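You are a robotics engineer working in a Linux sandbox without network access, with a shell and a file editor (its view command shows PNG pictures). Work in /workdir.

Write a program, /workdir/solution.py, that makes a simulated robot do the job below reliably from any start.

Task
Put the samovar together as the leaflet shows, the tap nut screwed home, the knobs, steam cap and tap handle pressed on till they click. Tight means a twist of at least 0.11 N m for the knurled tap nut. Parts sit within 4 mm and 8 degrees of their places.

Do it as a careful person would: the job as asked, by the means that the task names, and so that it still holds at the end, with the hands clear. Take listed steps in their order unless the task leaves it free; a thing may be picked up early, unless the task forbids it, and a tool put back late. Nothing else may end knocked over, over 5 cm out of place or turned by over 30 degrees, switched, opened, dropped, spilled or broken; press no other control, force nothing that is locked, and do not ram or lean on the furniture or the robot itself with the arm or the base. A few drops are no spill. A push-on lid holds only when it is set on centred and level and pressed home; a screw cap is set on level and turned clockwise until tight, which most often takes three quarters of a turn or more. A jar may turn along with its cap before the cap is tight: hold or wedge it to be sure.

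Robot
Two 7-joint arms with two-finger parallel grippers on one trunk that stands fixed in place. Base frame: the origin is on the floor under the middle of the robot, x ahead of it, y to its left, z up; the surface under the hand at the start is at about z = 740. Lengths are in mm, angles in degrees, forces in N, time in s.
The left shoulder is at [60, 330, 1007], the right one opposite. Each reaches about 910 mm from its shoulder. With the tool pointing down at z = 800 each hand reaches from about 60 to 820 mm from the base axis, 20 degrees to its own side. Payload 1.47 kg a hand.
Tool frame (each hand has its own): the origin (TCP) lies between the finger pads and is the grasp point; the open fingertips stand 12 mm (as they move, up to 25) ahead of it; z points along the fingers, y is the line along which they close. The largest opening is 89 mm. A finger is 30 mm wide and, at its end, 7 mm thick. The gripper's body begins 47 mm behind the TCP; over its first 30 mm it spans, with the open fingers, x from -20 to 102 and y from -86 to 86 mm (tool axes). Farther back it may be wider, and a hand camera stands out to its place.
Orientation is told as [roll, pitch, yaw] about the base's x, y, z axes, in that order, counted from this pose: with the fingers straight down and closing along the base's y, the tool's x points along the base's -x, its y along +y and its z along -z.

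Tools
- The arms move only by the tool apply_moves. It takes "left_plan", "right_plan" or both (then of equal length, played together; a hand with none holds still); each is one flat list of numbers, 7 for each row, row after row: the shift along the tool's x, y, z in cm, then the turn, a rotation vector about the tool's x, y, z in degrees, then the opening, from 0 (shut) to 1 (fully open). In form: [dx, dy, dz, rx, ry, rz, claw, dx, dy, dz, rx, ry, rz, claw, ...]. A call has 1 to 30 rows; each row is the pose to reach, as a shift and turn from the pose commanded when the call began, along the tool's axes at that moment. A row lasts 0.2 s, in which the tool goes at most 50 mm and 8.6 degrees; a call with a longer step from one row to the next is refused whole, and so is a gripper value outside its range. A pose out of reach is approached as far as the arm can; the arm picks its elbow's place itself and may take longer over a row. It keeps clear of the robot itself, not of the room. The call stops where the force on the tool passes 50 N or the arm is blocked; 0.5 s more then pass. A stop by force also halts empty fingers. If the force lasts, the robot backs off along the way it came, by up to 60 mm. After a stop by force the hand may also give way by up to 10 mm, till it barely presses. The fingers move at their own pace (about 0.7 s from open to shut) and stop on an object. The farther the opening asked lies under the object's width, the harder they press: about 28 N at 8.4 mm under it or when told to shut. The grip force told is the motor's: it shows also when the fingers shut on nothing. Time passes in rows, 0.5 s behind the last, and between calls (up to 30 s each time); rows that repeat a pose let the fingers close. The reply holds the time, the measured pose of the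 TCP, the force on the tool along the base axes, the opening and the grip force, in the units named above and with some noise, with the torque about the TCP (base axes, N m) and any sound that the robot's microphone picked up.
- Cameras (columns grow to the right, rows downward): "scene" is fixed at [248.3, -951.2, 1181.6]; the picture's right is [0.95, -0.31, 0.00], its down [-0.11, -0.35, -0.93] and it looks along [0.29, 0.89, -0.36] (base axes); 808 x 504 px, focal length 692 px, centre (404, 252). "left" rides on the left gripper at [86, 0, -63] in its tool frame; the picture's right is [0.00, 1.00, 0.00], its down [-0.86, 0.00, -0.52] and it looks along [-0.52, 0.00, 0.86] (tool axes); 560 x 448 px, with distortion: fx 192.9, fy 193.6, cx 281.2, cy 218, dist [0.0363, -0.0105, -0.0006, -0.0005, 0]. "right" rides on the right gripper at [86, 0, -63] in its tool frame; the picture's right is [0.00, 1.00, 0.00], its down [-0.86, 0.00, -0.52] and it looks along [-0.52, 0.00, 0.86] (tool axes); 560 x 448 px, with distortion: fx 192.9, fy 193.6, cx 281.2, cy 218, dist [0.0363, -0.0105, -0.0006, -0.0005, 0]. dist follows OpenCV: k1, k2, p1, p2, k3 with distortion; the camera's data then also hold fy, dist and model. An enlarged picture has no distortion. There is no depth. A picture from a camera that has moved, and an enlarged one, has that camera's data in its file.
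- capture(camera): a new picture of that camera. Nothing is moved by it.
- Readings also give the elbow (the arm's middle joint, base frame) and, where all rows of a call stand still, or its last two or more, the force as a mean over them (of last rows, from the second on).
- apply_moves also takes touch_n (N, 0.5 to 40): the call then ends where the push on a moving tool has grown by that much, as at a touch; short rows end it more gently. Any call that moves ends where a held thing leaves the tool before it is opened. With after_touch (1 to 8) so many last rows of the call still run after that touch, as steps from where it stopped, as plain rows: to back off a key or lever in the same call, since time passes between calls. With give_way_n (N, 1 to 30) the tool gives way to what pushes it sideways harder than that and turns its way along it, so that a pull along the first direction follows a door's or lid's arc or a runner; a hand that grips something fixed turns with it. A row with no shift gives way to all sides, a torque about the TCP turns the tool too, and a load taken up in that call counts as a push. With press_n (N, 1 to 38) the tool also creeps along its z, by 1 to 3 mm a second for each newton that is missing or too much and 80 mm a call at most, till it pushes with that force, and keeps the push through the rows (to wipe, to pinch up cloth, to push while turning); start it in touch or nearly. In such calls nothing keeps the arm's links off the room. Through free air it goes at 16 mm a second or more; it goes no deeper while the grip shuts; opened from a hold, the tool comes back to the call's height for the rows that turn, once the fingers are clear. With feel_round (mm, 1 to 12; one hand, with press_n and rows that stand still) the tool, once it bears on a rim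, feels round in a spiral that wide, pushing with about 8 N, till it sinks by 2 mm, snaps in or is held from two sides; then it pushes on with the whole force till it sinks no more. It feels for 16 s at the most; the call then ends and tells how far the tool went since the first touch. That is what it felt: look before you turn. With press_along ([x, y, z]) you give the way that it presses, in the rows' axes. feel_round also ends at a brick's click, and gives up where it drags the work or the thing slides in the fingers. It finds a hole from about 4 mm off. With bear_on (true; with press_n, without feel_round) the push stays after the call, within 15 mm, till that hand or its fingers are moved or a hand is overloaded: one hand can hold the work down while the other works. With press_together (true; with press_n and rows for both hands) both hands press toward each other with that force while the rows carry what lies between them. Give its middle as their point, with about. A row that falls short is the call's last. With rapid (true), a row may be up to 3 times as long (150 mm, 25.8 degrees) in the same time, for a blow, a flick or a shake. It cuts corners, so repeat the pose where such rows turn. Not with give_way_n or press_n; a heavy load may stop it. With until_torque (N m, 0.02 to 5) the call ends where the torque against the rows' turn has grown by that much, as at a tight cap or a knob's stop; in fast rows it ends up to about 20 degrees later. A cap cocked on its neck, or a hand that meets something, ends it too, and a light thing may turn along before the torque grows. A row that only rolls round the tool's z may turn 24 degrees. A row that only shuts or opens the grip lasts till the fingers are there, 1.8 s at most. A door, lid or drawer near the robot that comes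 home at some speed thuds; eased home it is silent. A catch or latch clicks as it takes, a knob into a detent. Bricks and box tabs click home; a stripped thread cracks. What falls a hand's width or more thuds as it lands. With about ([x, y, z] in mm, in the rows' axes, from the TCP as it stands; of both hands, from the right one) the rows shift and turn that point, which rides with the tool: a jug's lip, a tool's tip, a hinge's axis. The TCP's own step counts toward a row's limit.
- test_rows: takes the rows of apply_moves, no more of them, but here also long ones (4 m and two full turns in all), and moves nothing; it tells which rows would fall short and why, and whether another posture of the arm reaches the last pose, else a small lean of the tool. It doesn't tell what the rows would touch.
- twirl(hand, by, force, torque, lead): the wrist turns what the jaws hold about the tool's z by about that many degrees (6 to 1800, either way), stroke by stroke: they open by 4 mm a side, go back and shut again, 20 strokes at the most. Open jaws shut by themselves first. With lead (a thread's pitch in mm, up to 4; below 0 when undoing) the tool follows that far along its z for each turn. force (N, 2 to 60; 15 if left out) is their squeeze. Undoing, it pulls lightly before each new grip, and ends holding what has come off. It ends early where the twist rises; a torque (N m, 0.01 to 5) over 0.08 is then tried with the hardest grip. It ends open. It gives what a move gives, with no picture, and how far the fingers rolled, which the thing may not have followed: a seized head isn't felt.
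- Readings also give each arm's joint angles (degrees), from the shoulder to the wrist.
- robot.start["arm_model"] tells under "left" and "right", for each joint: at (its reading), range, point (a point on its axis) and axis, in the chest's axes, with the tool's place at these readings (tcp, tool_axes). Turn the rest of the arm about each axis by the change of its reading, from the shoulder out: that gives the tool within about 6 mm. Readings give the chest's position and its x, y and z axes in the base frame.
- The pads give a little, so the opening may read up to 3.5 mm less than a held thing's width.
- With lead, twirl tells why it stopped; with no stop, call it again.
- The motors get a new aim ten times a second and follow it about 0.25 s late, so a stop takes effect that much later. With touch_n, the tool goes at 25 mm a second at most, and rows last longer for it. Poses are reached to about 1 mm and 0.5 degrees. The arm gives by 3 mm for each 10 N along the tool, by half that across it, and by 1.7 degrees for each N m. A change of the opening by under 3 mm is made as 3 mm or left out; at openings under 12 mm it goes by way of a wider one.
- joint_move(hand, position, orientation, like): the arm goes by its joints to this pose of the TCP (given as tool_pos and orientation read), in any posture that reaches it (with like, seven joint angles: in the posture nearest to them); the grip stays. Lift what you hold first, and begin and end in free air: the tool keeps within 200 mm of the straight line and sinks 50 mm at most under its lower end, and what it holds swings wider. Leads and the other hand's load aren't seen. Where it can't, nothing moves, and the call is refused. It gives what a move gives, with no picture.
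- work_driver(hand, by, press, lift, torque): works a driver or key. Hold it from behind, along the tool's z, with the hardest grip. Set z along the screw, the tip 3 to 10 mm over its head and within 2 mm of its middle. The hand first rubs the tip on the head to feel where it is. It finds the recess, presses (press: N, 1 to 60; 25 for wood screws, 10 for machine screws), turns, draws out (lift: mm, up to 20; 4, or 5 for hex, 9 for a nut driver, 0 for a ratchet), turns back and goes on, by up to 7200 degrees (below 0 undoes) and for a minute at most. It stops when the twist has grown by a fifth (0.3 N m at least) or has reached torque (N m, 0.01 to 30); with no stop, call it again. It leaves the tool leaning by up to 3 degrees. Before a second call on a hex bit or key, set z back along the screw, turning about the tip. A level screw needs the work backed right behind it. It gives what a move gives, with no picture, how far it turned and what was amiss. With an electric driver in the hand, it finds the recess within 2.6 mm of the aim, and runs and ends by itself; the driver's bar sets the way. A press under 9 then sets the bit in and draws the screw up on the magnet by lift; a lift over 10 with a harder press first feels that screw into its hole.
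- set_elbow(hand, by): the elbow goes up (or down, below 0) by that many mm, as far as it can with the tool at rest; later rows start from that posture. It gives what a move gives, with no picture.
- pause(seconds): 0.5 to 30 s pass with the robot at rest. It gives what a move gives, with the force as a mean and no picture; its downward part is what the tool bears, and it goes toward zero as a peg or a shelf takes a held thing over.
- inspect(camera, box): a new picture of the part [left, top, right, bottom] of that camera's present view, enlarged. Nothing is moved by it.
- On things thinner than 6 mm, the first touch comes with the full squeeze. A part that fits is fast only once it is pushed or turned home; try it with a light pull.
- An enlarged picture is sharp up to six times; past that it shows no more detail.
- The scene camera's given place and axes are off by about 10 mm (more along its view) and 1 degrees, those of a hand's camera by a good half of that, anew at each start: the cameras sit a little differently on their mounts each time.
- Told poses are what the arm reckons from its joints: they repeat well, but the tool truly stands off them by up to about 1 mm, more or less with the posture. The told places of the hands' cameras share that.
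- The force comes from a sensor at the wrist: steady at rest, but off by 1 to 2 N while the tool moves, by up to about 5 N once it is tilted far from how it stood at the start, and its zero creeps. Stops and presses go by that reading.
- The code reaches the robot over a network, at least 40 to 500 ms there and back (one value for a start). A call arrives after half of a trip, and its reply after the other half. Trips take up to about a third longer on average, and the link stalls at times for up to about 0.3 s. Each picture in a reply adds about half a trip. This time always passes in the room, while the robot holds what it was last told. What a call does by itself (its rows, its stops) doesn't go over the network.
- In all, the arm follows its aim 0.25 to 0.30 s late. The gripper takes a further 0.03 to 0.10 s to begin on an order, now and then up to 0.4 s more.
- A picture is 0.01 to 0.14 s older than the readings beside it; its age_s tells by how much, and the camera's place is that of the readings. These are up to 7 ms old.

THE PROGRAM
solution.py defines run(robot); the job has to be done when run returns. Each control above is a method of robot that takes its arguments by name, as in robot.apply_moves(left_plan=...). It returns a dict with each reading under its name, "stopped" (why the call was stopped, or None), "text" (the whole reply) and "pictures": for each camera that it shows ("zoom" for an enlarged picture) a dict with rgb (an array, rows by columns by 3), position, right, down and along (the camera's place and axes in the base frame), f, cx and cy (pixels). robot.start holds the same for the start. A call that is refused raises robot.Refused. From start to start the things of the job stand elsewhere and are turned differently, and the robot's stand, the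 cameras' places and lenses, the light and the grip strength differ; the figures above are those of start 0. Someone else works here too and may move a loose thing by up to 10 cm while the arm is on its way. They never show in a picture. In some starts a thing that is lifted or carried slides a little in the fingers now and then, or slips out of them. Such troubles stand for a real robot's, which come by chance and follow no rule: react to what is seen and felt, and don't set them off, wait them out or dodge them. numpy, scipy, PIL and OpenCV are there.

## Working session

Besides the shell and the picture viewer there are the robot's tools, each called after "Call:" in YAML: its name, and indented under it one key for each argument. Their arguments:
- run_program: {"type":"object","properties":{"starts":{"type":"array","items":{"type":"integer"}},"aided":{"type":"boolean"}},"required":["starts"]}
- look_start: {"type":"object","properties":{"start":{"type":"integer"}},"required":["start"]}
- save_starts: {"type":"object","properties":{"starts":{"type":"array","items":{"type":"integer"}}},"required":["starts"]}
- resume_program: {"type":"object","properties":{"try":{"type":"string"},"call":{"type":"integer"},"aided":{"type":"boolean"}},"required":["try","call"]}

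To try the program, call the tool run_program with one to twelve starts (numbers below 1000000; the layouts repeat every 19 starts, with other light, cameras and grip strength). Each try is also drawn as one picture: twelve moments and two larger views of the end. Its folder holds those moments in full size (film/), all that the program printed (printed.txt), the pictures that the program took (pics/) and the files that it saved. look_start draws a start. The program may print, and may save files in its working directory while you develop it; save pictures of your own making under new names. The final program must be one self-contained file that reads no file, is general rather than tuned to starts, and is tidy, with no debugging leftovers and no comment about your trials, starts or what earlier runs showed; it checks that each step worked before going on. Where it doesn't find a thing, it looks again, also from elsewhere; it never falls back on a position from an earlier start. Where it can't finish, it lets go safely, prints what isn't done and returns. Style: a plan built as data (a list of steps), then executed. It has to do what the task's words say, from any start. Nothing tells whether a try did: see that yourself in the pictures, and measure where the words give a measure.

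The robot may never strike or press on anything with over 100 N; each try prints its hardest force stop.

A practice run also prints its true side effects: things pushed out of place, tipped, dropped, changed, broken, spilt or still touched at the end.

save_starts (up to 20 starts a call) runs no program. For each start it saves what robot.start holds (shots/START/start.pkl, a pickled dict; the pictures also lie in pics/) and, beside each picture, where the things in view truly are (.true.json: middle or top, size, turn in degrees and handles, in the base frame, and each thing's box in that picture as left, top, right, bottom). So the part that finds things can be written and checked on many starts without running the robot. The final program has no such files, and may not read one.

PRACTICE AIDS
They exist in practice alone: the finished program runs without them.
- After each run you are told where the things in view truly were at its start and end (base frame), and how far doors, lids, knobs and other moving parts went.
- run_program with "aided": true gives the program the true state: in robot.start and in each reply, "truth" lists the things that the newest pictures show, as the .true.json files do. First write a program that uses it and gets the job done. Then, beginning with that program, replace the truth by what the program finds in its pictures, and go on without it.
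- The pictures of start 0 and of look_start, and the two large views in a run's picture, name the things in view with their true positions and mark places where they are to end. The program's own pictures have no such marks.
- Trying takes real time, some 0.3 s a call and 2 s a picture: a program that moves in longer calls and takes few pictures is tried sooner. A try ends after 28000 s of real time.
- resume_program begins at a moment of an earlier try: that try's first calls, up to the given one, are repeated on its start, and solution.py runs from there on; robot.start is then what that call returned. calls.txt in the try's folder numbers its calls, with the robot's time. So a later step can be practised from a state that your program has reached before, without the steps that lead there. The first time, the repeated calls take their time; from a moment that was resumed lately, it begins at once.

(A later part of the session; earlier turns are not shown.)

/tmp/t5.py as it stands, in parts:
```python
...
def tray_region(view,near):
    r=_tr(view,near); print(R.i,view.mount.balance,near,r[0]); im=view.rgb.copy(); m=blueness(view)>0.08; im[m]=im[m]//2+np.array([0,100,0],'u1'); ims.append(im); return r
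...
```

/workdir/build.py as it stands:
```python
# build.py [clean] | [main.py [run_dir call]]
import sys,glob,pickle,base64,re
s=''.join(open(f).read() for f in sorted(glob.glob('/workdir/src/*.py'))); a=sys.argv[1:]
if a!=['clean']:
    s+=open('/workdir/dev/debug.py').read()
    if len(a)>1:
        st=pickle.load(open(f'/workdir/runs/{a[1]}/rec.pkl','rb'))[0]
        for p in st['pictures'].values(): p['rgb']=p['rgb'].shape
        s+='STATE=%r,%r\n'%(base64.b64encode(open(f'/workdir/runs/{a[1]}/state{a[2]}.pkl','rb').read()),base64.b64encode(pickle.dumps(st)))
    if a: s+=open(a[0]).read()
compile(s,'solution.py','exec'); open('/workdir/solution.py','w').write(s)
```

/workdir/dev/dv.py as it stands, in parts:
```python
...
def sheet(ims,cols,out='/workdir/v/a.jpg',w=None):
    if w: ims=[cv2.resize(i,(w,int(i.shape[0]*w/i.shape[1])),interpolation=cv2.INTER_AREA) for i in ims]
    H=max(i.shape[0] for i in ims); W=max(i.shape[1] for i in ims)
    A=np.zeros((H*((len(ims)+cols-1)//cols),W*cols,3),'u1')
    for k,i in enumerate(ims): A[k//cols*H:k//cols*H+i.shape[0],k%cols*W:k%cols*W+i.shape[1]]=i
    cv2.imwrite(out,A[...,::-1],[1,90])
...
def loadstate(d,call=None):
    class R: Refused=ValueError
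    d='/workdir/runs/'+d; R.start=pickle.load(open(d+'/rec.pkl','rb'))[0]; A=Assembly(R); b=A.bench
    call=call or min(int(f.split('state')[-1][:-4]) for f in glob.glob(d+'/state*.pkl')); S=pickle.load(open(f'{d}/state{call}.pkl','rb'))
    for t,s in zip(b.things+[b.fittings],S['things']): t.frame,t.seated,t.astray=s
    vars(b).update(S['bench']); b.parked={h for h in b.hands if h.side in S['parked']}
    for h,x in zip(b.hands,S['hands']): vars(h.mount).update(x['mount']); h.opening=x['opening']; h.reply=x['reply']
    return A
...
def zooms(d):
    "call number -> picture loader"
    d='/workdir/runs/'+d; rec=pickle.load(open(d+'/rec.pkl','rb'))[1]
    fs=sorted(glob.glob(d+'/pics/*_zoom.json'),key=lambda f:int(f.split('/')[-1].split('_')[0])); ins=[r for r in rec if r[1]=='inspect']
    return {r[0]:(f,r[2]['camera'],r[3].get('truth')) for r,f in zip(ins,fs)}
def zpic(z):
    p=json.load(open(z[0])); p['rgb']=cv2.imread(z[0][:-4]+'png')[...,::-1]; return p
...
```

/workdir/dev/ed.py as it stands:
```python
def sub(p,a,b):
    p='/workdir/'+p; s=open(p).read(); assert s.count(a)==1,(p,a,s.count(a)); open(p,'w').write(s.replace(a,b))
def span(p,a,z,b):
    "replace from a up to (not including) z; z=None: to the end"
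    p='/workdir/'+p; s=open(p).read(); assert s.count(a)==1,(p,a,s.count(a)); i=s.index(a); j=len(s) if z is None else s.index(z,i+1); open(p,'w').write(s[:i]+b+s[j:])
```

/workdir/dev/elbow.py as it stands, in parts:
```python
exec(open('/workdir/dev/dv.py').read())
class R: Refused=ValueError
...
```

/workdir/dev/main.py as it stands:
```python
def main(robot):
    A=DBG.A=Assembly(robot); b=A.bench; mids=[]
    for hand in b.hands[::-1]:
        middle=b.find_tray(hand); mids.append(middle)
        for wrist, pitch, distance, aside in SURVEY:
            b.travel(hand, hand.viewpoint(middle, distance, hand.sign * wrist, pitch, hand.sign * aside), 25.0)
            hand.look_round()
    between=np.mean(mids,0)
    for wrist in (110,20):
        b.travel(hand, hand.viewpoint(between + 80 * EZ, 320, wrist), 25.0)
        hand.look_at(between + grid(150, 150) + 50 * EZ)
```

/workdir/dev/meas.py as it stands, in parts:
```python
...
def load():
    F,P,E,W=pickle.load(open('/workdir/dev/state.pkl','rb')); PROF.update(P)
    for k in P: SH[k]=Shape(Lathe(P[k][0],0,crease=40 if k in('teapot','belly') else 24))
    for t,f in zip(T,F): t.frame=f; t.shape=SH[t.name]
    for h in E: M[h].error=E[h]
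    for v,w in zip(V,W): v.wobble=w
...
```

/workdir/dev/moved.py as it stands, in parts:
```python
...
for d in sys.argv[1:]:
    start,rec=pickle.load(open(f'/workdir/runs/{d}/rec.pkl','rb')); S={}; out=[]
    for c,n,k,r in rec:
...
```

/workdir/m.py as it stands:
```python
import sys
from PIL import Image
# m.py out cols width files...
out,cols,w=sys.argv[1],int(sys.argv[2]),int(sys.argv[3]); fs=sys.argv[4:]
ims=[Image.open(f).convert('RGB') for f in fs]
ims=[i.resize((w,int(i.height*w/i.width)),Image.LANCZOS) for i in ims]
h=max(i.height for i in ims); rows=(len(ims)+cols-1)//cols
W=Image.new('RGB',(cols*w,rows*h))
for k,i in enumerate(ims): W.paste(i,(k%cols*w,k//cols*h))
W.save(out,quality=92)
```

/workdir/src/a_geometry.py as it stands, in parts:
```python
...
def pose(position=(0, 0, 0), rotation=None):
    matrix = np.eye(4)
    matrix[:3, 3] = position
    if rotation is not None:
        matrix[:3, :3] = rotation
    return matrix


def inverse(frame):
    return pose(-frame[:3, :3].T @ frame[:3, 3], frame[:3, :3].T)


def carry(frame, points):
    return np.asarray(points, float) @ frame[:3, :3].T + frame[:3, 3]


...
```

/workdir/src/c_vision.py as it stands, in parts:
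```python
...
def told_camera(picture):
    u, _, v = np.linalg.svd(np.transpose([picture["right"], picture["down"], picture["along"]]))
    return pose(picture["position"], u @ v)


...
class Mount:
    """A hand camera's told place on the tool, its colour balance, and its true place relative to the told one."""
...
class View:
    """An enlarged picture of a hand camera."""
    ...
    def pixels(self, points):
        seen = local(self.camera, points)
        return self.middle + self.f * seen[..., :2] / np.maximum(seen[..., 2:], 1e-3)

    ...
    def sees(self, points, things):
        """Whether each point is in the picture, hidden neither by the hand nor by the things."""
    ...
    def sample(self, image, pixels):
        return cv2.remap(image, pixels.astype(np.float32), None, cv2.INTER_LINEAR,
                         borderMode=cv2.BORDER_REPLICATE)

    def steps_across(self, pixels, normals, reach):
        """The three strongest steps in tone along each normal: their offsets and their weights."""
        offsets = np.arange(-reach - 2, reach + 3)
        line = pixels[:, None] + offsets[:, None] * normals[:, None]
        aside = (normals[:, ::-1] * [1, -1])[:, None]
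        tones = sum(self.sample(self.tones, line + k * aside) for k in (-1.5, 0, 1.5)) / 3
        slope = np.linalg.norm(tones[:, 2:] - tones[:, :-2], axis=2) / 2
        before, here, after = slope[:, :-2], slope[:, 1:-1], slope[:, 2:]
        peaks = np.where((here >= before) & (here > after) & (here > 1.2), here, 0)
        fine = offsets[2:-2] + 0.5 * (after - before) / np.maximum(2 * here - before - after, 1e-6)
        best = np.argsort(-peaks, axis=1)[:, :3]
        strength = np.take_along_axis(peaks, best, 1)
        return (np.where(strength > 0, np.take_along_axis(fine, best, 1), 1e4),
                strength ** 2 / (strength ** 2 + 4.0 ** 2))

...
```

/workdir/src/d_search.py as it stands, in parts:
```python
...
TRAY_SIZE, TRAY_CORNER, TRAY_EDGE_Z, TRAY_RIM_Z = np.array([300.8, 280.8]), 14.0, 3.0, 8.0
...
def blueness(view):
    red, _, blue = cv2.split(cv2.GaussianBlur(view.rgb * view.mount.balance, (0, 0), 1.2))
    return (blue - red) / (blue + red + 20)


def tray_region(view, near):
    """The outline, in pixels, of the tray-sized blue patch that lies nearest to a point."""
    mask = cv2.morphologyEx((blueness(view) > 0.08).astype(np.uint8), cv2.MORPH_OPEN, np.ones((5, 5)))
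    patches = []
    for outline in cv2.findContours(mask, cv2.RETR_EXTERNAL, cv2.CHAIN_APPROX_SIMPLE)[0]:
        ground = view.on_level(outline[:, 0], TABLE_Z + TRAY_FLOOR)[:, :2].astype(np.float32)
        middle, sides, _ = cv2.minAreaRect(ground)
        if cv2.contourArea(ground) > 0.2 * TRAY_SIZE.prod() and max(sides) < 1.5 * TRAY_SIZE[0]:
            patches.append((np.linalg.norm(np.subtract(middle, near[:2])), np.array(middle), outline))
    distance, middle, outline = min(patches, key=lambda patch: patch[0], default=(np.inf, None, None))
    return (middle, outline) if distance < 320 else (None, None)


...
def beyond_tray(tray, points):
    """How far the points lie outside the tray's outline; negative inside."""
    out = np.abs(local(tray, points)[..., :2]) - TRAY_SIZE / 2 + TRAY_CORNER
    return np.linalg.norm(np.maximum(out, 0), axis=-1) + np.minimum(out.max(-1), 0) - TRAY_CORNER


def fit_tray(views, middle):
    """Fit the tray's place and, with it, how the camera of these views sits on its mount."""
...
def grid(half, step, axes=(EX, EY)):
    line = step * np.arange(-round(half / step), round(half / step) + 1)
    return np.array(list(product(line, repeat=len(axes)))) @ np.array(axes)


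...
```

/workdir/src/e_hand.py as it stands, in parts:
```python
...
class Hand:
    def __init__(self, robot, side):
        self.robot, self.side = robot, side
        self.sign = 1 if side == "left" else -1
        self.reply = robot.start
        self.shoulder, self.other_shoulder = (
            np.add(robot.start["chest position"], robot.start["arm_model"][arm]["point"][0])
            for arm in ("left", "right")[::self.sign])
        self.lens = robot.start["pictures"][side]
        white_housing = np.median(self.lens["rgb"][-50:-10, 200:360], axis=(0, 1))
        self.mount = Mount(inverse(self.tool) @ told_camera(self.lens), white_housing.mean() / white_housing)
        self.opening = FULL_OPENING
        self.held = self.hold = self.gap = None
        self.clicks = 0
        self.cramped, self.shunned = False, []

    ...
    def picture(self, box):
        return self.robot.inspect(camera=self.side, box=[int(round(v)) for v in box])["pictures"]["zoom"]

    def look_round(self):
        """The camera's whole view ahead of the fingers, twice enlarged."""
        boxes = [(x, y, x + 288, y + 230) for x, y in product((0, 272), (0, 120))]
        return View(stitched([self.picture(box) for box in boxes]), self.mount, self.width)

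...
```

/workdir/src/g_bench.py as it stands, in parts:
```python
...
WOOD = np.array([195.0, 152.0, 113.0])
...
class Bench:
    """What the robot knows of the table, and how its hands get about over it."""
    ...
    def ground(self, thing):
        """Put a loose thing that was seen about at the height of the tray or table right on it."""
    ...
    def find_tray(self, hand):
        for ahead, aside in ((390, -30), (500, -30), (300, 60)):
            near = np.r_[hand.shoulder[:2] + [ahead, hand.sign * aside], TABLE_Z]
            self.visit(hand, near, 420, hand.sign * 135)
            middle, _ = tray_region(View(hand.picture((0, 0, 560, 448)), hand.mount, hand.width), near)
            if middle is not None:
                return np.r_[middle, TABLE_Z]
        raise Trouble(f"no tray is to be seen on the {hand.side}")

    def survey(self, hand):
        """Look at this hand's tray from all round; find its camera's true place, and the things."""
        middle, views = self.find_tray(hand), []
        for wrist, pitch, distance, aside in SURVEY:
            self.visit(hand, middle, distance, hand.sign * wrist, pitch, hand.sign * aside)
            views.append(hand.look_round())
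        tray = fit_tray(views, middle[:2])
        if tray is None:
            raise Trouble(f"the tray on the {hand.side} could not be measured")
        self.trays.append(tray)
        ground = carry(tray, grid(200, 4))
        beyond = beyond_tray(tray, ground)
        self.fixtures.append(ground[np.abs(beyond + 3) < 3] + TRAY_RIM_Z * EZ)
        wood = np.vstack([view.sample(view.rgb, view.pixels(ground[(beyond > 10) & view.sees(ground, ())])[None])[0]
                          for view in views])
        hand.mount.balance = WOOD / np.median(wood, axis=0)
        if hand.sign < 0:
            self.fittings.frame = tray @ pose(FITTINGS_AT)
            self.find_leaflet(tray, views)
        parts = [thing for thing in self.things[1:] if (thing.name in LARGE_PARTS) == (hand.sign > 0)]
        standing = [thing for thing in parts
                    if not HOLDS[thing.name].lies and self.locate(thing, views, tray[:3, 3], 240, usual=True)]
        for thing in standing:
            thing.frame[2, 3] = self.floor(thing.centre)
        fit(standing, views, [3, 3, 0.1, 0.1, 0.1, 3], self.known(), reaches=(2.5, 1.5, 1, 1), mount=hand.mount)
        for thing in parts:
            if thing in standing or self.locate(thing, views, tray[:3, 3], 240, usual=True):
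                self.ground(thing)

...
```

```bash
cd /workdir && export OMP_NUM_THREADS=1; cat > /tmp/e.py <<'E'
exec(open('/workdir/dev/ed.py').read())
sub('src/e_hand.py','''        white_housing = np.median(self.lens["rgb"][-50:-10, 200:360], axis=(0, 1))
        self.mount = Mount(inverse(self.tool) @ told_camera(self.lens), white_housing.mean() / white_housing)
''','''        self.mount = Mount(inverse(self.tool) @ told_camera(self.lens), np.ones(3))
''')
sub('src/c_vision.py','''    def steps_across(''','''    def colours(self, points):
        """The colours of those points that are in view."""
        return self.sample(self.rgb, self.pixels(points)[None])[0][self.sees(points, ())] + 0.5

    def steps_across(''')
sub('src/g_bench.py','''            middle, _ = tray_region(View(hand.picture((0, 0, 560, 448)), hand.mount, hand.width), near)
''','''            view = View(hand.picture((0, 0, 560, 448)), hand.mount, hand.width)
            table = view.colours(near + grid(280, 10) + [90, -50 * hand.sign, 0])
            wood = table[np.argsort(table[:, 2] / table[:, 0])][len(table) // 8:len(table) // 2]
            hand.mount.balance = WOOD / np.median(wood, axis=0)
            middle, _ = tray_region(view, near)
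''')
sub('src/g_bench.py','''        wood = np.vstack([view.sample(view.rgb, view.pixels(ground[(beyond > 10) & view.sees(ground, ())])[None])[0]
                          for view in views])
        hand.mount.balance = WOOD / np.median(wood, axis=0)
''','''        hand.mount.balance = WOOD / np.median(np.vstack([view.colours(ground[beyond > 10]) for view in views]), axis=0)
''')
E
python3 /tmp/e.py; cat > /tmp/t7.py <<'E'
exec(open('/workdir/dev/dv.py').read())
import os
cv2.setNumThreads(1)
ims=[]
for d in [d for d in sorted(os.listdir('/workdir/runs')) if d[:3] in('013','014','015','016')][int(sys.argv[1])::2]:
    class R: Refused=ValueError; start=pickle.load(open(f'/workdir/runs/{d}/rec.pkl','rb'))[0]
    b=Bench(R); Z=zooms(d); b.visit=lambda *a:0; o=d[-2:]
    try: old=loadstate(d).bench.trays
    except Exception: old=[]
    for k,h in enumerate(b.hands):
        zs=[Z[c] for c in Z if Z[c][1]==h.side][:17]
        if len(zs)<17: continue
        it=iter(zs); h.picture=lambda box: zpic(next(it))
        try: m=b.find_tray(h); V=[h.look_round() for _ in range(4)]; t=fit_tray(V,m[:2])
        except Exception as e: o+=repr(e); continue
        g=carry(t,grid(200,4)); be=beyond_tray(t,g); v=View(zpic(zs[0]),h.mount,88.8); L=[]
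        for v in [v]+V:
            c=np.median(v.colours(g[be<-8]),0)*h.mount.balance; L.append((c[2]-c[0])/(c[2]+c[0]+20))
        o+=' | off %.0f d %.1f tray %.2f %.2f'%(np.linalg.norm(t[:3,3]-m),np.linalg.norm(t[:3,3]-old[k][:3,3]) if len(old)>k else -1,L[0],min(L[1:]))
    print(o,flush=True)
E
(timeout 570 python3 /tmp/t7.py 0 > /tmp/o1 2>&1 & timeout 570 python3 /tmp/t7.py 1 > /tmp/o2 2>&1; wait); cat /tmp/o1 /tmp/o2 | cut -c1-150
```

```text
13 | off 4 d -1.0 tray 0.16 0.16 | off 5 d -1.0 tray 0.15 0.13
23 | off 6 d -1.0 tray 0.08 0.10 | off 11 d -1.0 tray 0.13 0.13
29 | off 1 d -1.0 tray 0.19 0.16 | off 4 d -1.0 tray 0.11 0.08
20 | off 7 d 0.1 tray 0.06 0.07 | off 5 d 0.0 tray 0.12 0.10
22 | off 8 d 0.0 tray 0.08 0.09 | off 4 d 0.1 tray 0.13 0.08
38 | off 1 d 0.1 tray 0.08 0.09 | off 2 d 0.2 tray 0.10 0.08
40 | off 1 d 0.0 tray 0.18 0.16 | off 1 d 0.1 tray 0.12 0.10
Traceback (most recent call last):
  File "/tmp/t7.py", line 16, in <module>
    g=carry(t,grid(200,4)); be=beyond_tray(t,g); v=View(zpic(zs[0]),h.mount,88.8); L=[]
  File "/workdir/src/a_geometry.py", line 69, in carry
    return np.asarray(points, float) @ frame[:3, :3].T + frame[:3, 3]
                                       ~~~~~^^^^^^^^
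TypeError: 'NoneType' object is not subscriptable
19 | off 11 d -1.0 tray 0.13 0.14 | off 8 d -1.0 tray 0.13 0.10
27 | off 10 d -1.0 tray 0.09 0.06 | off 7 d -1.0 tray 0.14 0.09
33 | off 8 d -1.0 tray 0.13 0.09 | off 6 d -1.0 tray 0.20 0.11
21 | off 0 d 0.0 tray 0.14 0.12 | off 2 d 0.0 tray 0.20 0.13
31 | off 10 d 1.2 tray 0.07 0.10 | off 12 d 0.1 tray 0.16 0.11
39 | off 9 d 0.0 tray 0.10 0.10 | off 2 d 0.0 tray 0.11 0.10
41 | off 4 d 0.0 tray 0.14 0.15 | off 3 d 0.1 tray 0.22 0.17
46 | off 11 d 0.1 tray 0.07 0.05 | off 9 d 0.1 tray 0.18 0.11
48 | off 4 d 0.2 tray 0.15 0.16 | off 7 d 0.1 tray 0.11 0.10
55 | off 5 d 0.5 tray 0.15 0.14 | off 3 d 0.0 tray 0.14 0.12
42 | off 9 d 0.5 tray 0.12 0.11 | off 6 d 0.0 tray 0.15 0.15
44 | off 10 d 0.0 tray 0.11 0.12 | off 6 d 0.0 tray 0.19 0.15
49 | off 8 d 0.1 tray 0.12 0.13 | off 2 d 0.2 tray 0.23 0.18
53 | off 2 d 0.2 tray 0.12 0.11 | off 4 d 0.0 tray 0.18 0.14
56 | off 1 d 0.2 tray 0.09 0.09 | off 3 d 0.1 tray 0.12 0.11
```

```bash
cd /workdir && export OMP_NUM_THREADS=1; cat > /tmp/e.py <<'E'
exec(open('/workdir/dev/ed.py').read())
sub('src/d_search.py','''    red, _, blue = cv2.split(cv2.GaussianBlur(view.rgb * view.mount.balance, (0, 0), 1.2))
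    return (blue - red) / (blue + red + 20)
''','''    """About 0.2 for the trays' blue, 0 for the pale floor and -0.2 for the table's wood."""
    red, _, blue = cv2.split(cv2.GaussianBlur(view.rgb * view.mount.balance, (0, 0), 1.2))
    return (blue - red) / (blue + red + 20) + np.interp(red, (0, 50, 150, 220), (0, 0.09, 0.09, 0.03))
''')
sub('src/d_search.py','''            patches.append((np.linalg.norm(np.subtract(middle, near[:2])), np.array(middle), outline))
    distance, middle, outline = min(patches, key=lambda patch: patch[0], default=(np.inf, None, None))
    return (middle, outline) if distance < 320 else (None, None)
''','''            patches.append((distance + 2 * np.abs(sides - TRAY_SIZE).sum(), np.array(middle), outline))
    return min(patches, key=lambda patch: patch[0], default=(np.inf, None, None))[1:]
''')
sub('src/d_search.py','''        if cv2.contourArea(ground) > 0.2 * TRAY_SIZE.prod() and max(sides) < 1.5 * TRAY_SIZE[0]:
''','''        distance = np.linalg.norm(np.subtract(middle, near[:2]))
        if cv2.contourArea(ground) > 0.2 * TRAY_SIZE.prod() and max(sides) < 1.5 * TRAY_SIZE[0] and distance < 320:
''')
sub('src/d_search.py','"""The outline, in pixels, of the tray-sized blue patch that lies nearest to a point."""','"""The middle of the tray-sized blue patch near a point, and its outline in pixels."""')
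sub('../tmp/t7.py',"g=carry(t,","t=pose(m) if t is None else t; g=carry(t,")
sub('../tmp/t7.py',"            c=np.median(v.colours(g[be<-8]),0)*h.mount.balance; L.append((c[2]-c[0])/(c[2]+c[0]+20))\n","""            B=blueness(v).astype('f4'); L.append(np.median(v.sample(B,v.pixels(g[(be<-8)&v.sees(g,())])[None])))
            if len(L)==4 and k==0: im=v.rgb.copy(); im[B>.08]=im[B>.08]//2+np.array([0,100,0],'u1'); ims.append(cv2.resize(im,(200,125)))
""")
open('/tmp/t7.py','a').write("sheet(ims,6,out='/workdir/v/t%s.jpg'%sys.argv[1])\n")
E
python3 /tmp/e.py; (timeout 570 python3 /tmp/t7.py 0 > /tmp/o1 2>&1 & timeout 570 python3 /tmp/t7.py 1 > /tmp/o2 2>&1; wait); cat /tmp/o1 /tmp/o2 | cut -c1-150 | sed 's/off //g; s/tray //g' | paste - - ; python3 m.py v/a.jpg 1 1200 v/t0.jpg v/t1.jpg
```

```text
13 | 4 d -1.0 0.29 0.27 | 6 d -1.0 0.24 0.23	23 | 6 d -1.0 0.22 0.14 | 11 d -1.0 0.22 0.22
29 | 1 d -1.0 0.26 0.27 | 4 d -1.0 0.20 0.17	20 | 7 d 0.0 0.19 0.20 | 5 d 0.2 0.21 0.19
22 | 9 d 0.0 0.20 0.19 | 3 d 0.1 0.21 0.17	38 | 1 d 0.1 0.21 0.19 | 2 d 0.3 0.21 0.17
40 | 1 d 0.2 0.27 0.25 | 1 d 0.1 0.21 0.19	Traceback (most recent call last):
  File "/tmp/t7.py", line 18, in <module>	    B=blueness(v).astype('f4'); L.append(np.median(v.sample(B,v.pixels(g[(be<-8)&v.sees(g,())])[None])))
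                                                   ~~~~~~~~^^^^^^^^^^^^^^^^^^^^^^^^^^^^^^^^^^^^^^^^^^^	  File "/workdir/src/c_vision.py", line 134, in sample
    return cv2.remap(image, pixels.astype(np.float32), None, cv2.INTER_LINEAR,	           ~~~~~~~~~^^^^^^^^^^^^^^^^^^^^^^^^^^^^^^^^^^^^^^^^^^^^^^^^^^^^^^^^^^
                     borderMode=cv2.BORDER_REPLICATE)	                     ^^^^^^^^^^^^^^^^^^^^^^^^^^^^^^^^
cv2.error: OpenCV(4.12.0) /io/opencv/modules/imgproc/src/imgwarp.cpp:1703: error: (-215:Assertion failed) !_map1.empty() in function 'remap'	
19 | 11 d -1.0 0.26 0.25 | 8 d -1.0 0.23 0.19	27 | 10 d -1.0 0.20 0.14 | 7 d -1.0 0.23 0.19
33 | 9 d -1.0 0.25 0.19 | 6 d -1.0 0.29 0.20	21 | 1 d 0.1 0.23 0.23 | 2 d 0.1 0.29 0.22
31 | 10 d 0.7 0.20 0.19 | 11 d 0.1 0.25 0.19	39 | 9 d 0.1 0.24 0.22 | 2 d 0.1 0.20 0.19
41 | 4 d 0.3 0.26 0.23 | 3 d 0.2 0.32 0.25	46 | 11 d 0.0 0.19 0.16 | 11 d 0.1 0.26 0.20
48 | 4 d 0.4 0.22 0.26 | 7 d 0.1 0.20 0.19	55 | 5 d 0.5 0.26 0.26 | 3 d 0.1 0.23 0.21
42 | 9 d 0.4 0.25 0.18 | 6 d 0.1 0.24 0.24	44 | 10 d 0.0 0.27 0.25 | 6 d 0.2 0.28 0.25
49 | 8 d 0.5 0.27 0.24 | 4 d 0.1 0.32 0.27	53 | 2 d 0.2 0.23 0.23 | 4 d 0.1 0.27 0.23
56 | 1 d 0.2 0.24 0.22 | 3 d 0.2 0.21 0.20	Traceback (most recent call last):
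  File "/workdir/m.py", line 5, in <module>
    ims=[Image.open(f).convert('RGB') for f in fs]
         ~~~~~~~~~~^^^
    fp = builtins.open(filename, "rb")
FileNotFoundError: [Errno 2] No such file or directory: 'v/t0.jpg'
```

View /workdir/v/a.jpg

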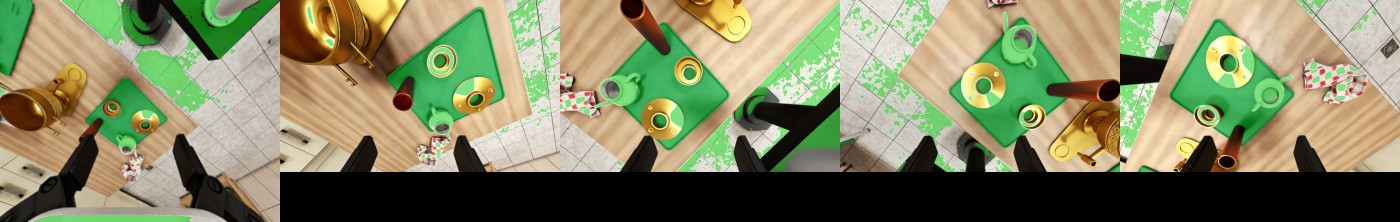

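```bash
cd /workdir && export OMP_NUM_THREADS=1; sed -i "s/^    class R: Refused/    if d<='015_start42': continue\n    class R: Refused/" /tmp/t7.py; timeout 570 python3 /tmp/t7.py 0 2>&1 | sed 's/off //g; s/tray //g' | paste - - ; python3 m.py v/a.jpg 1 1200 v/t1.jpg v/t0.jpg; python3 build.py
```

```text
47 | 9 d 0.1 0.26 0.25 | 4 d 0.2 0.26 0.21	52 | 7 d 0.0 0.27 0.20 | 0 d 0.1 0.32 0.22
39 | 9 d 0.2 0.24 0.22 | 2 d 0.1 0.20 0.19	43 | 5 d 0.4 0.19 0.22 | 3 d 0.1 0.20 0.19
45 | 1 d 0.2 0.19 0.17 | 4 d 0.2 0.26 0.21	51 | 8 d 0.9 0.24 0.22 | 1 d 0.0 0.19 0.18
54 | 2 d 0.2 0.20 0.23 | 3 d 0.3 0.31 0.29	
```

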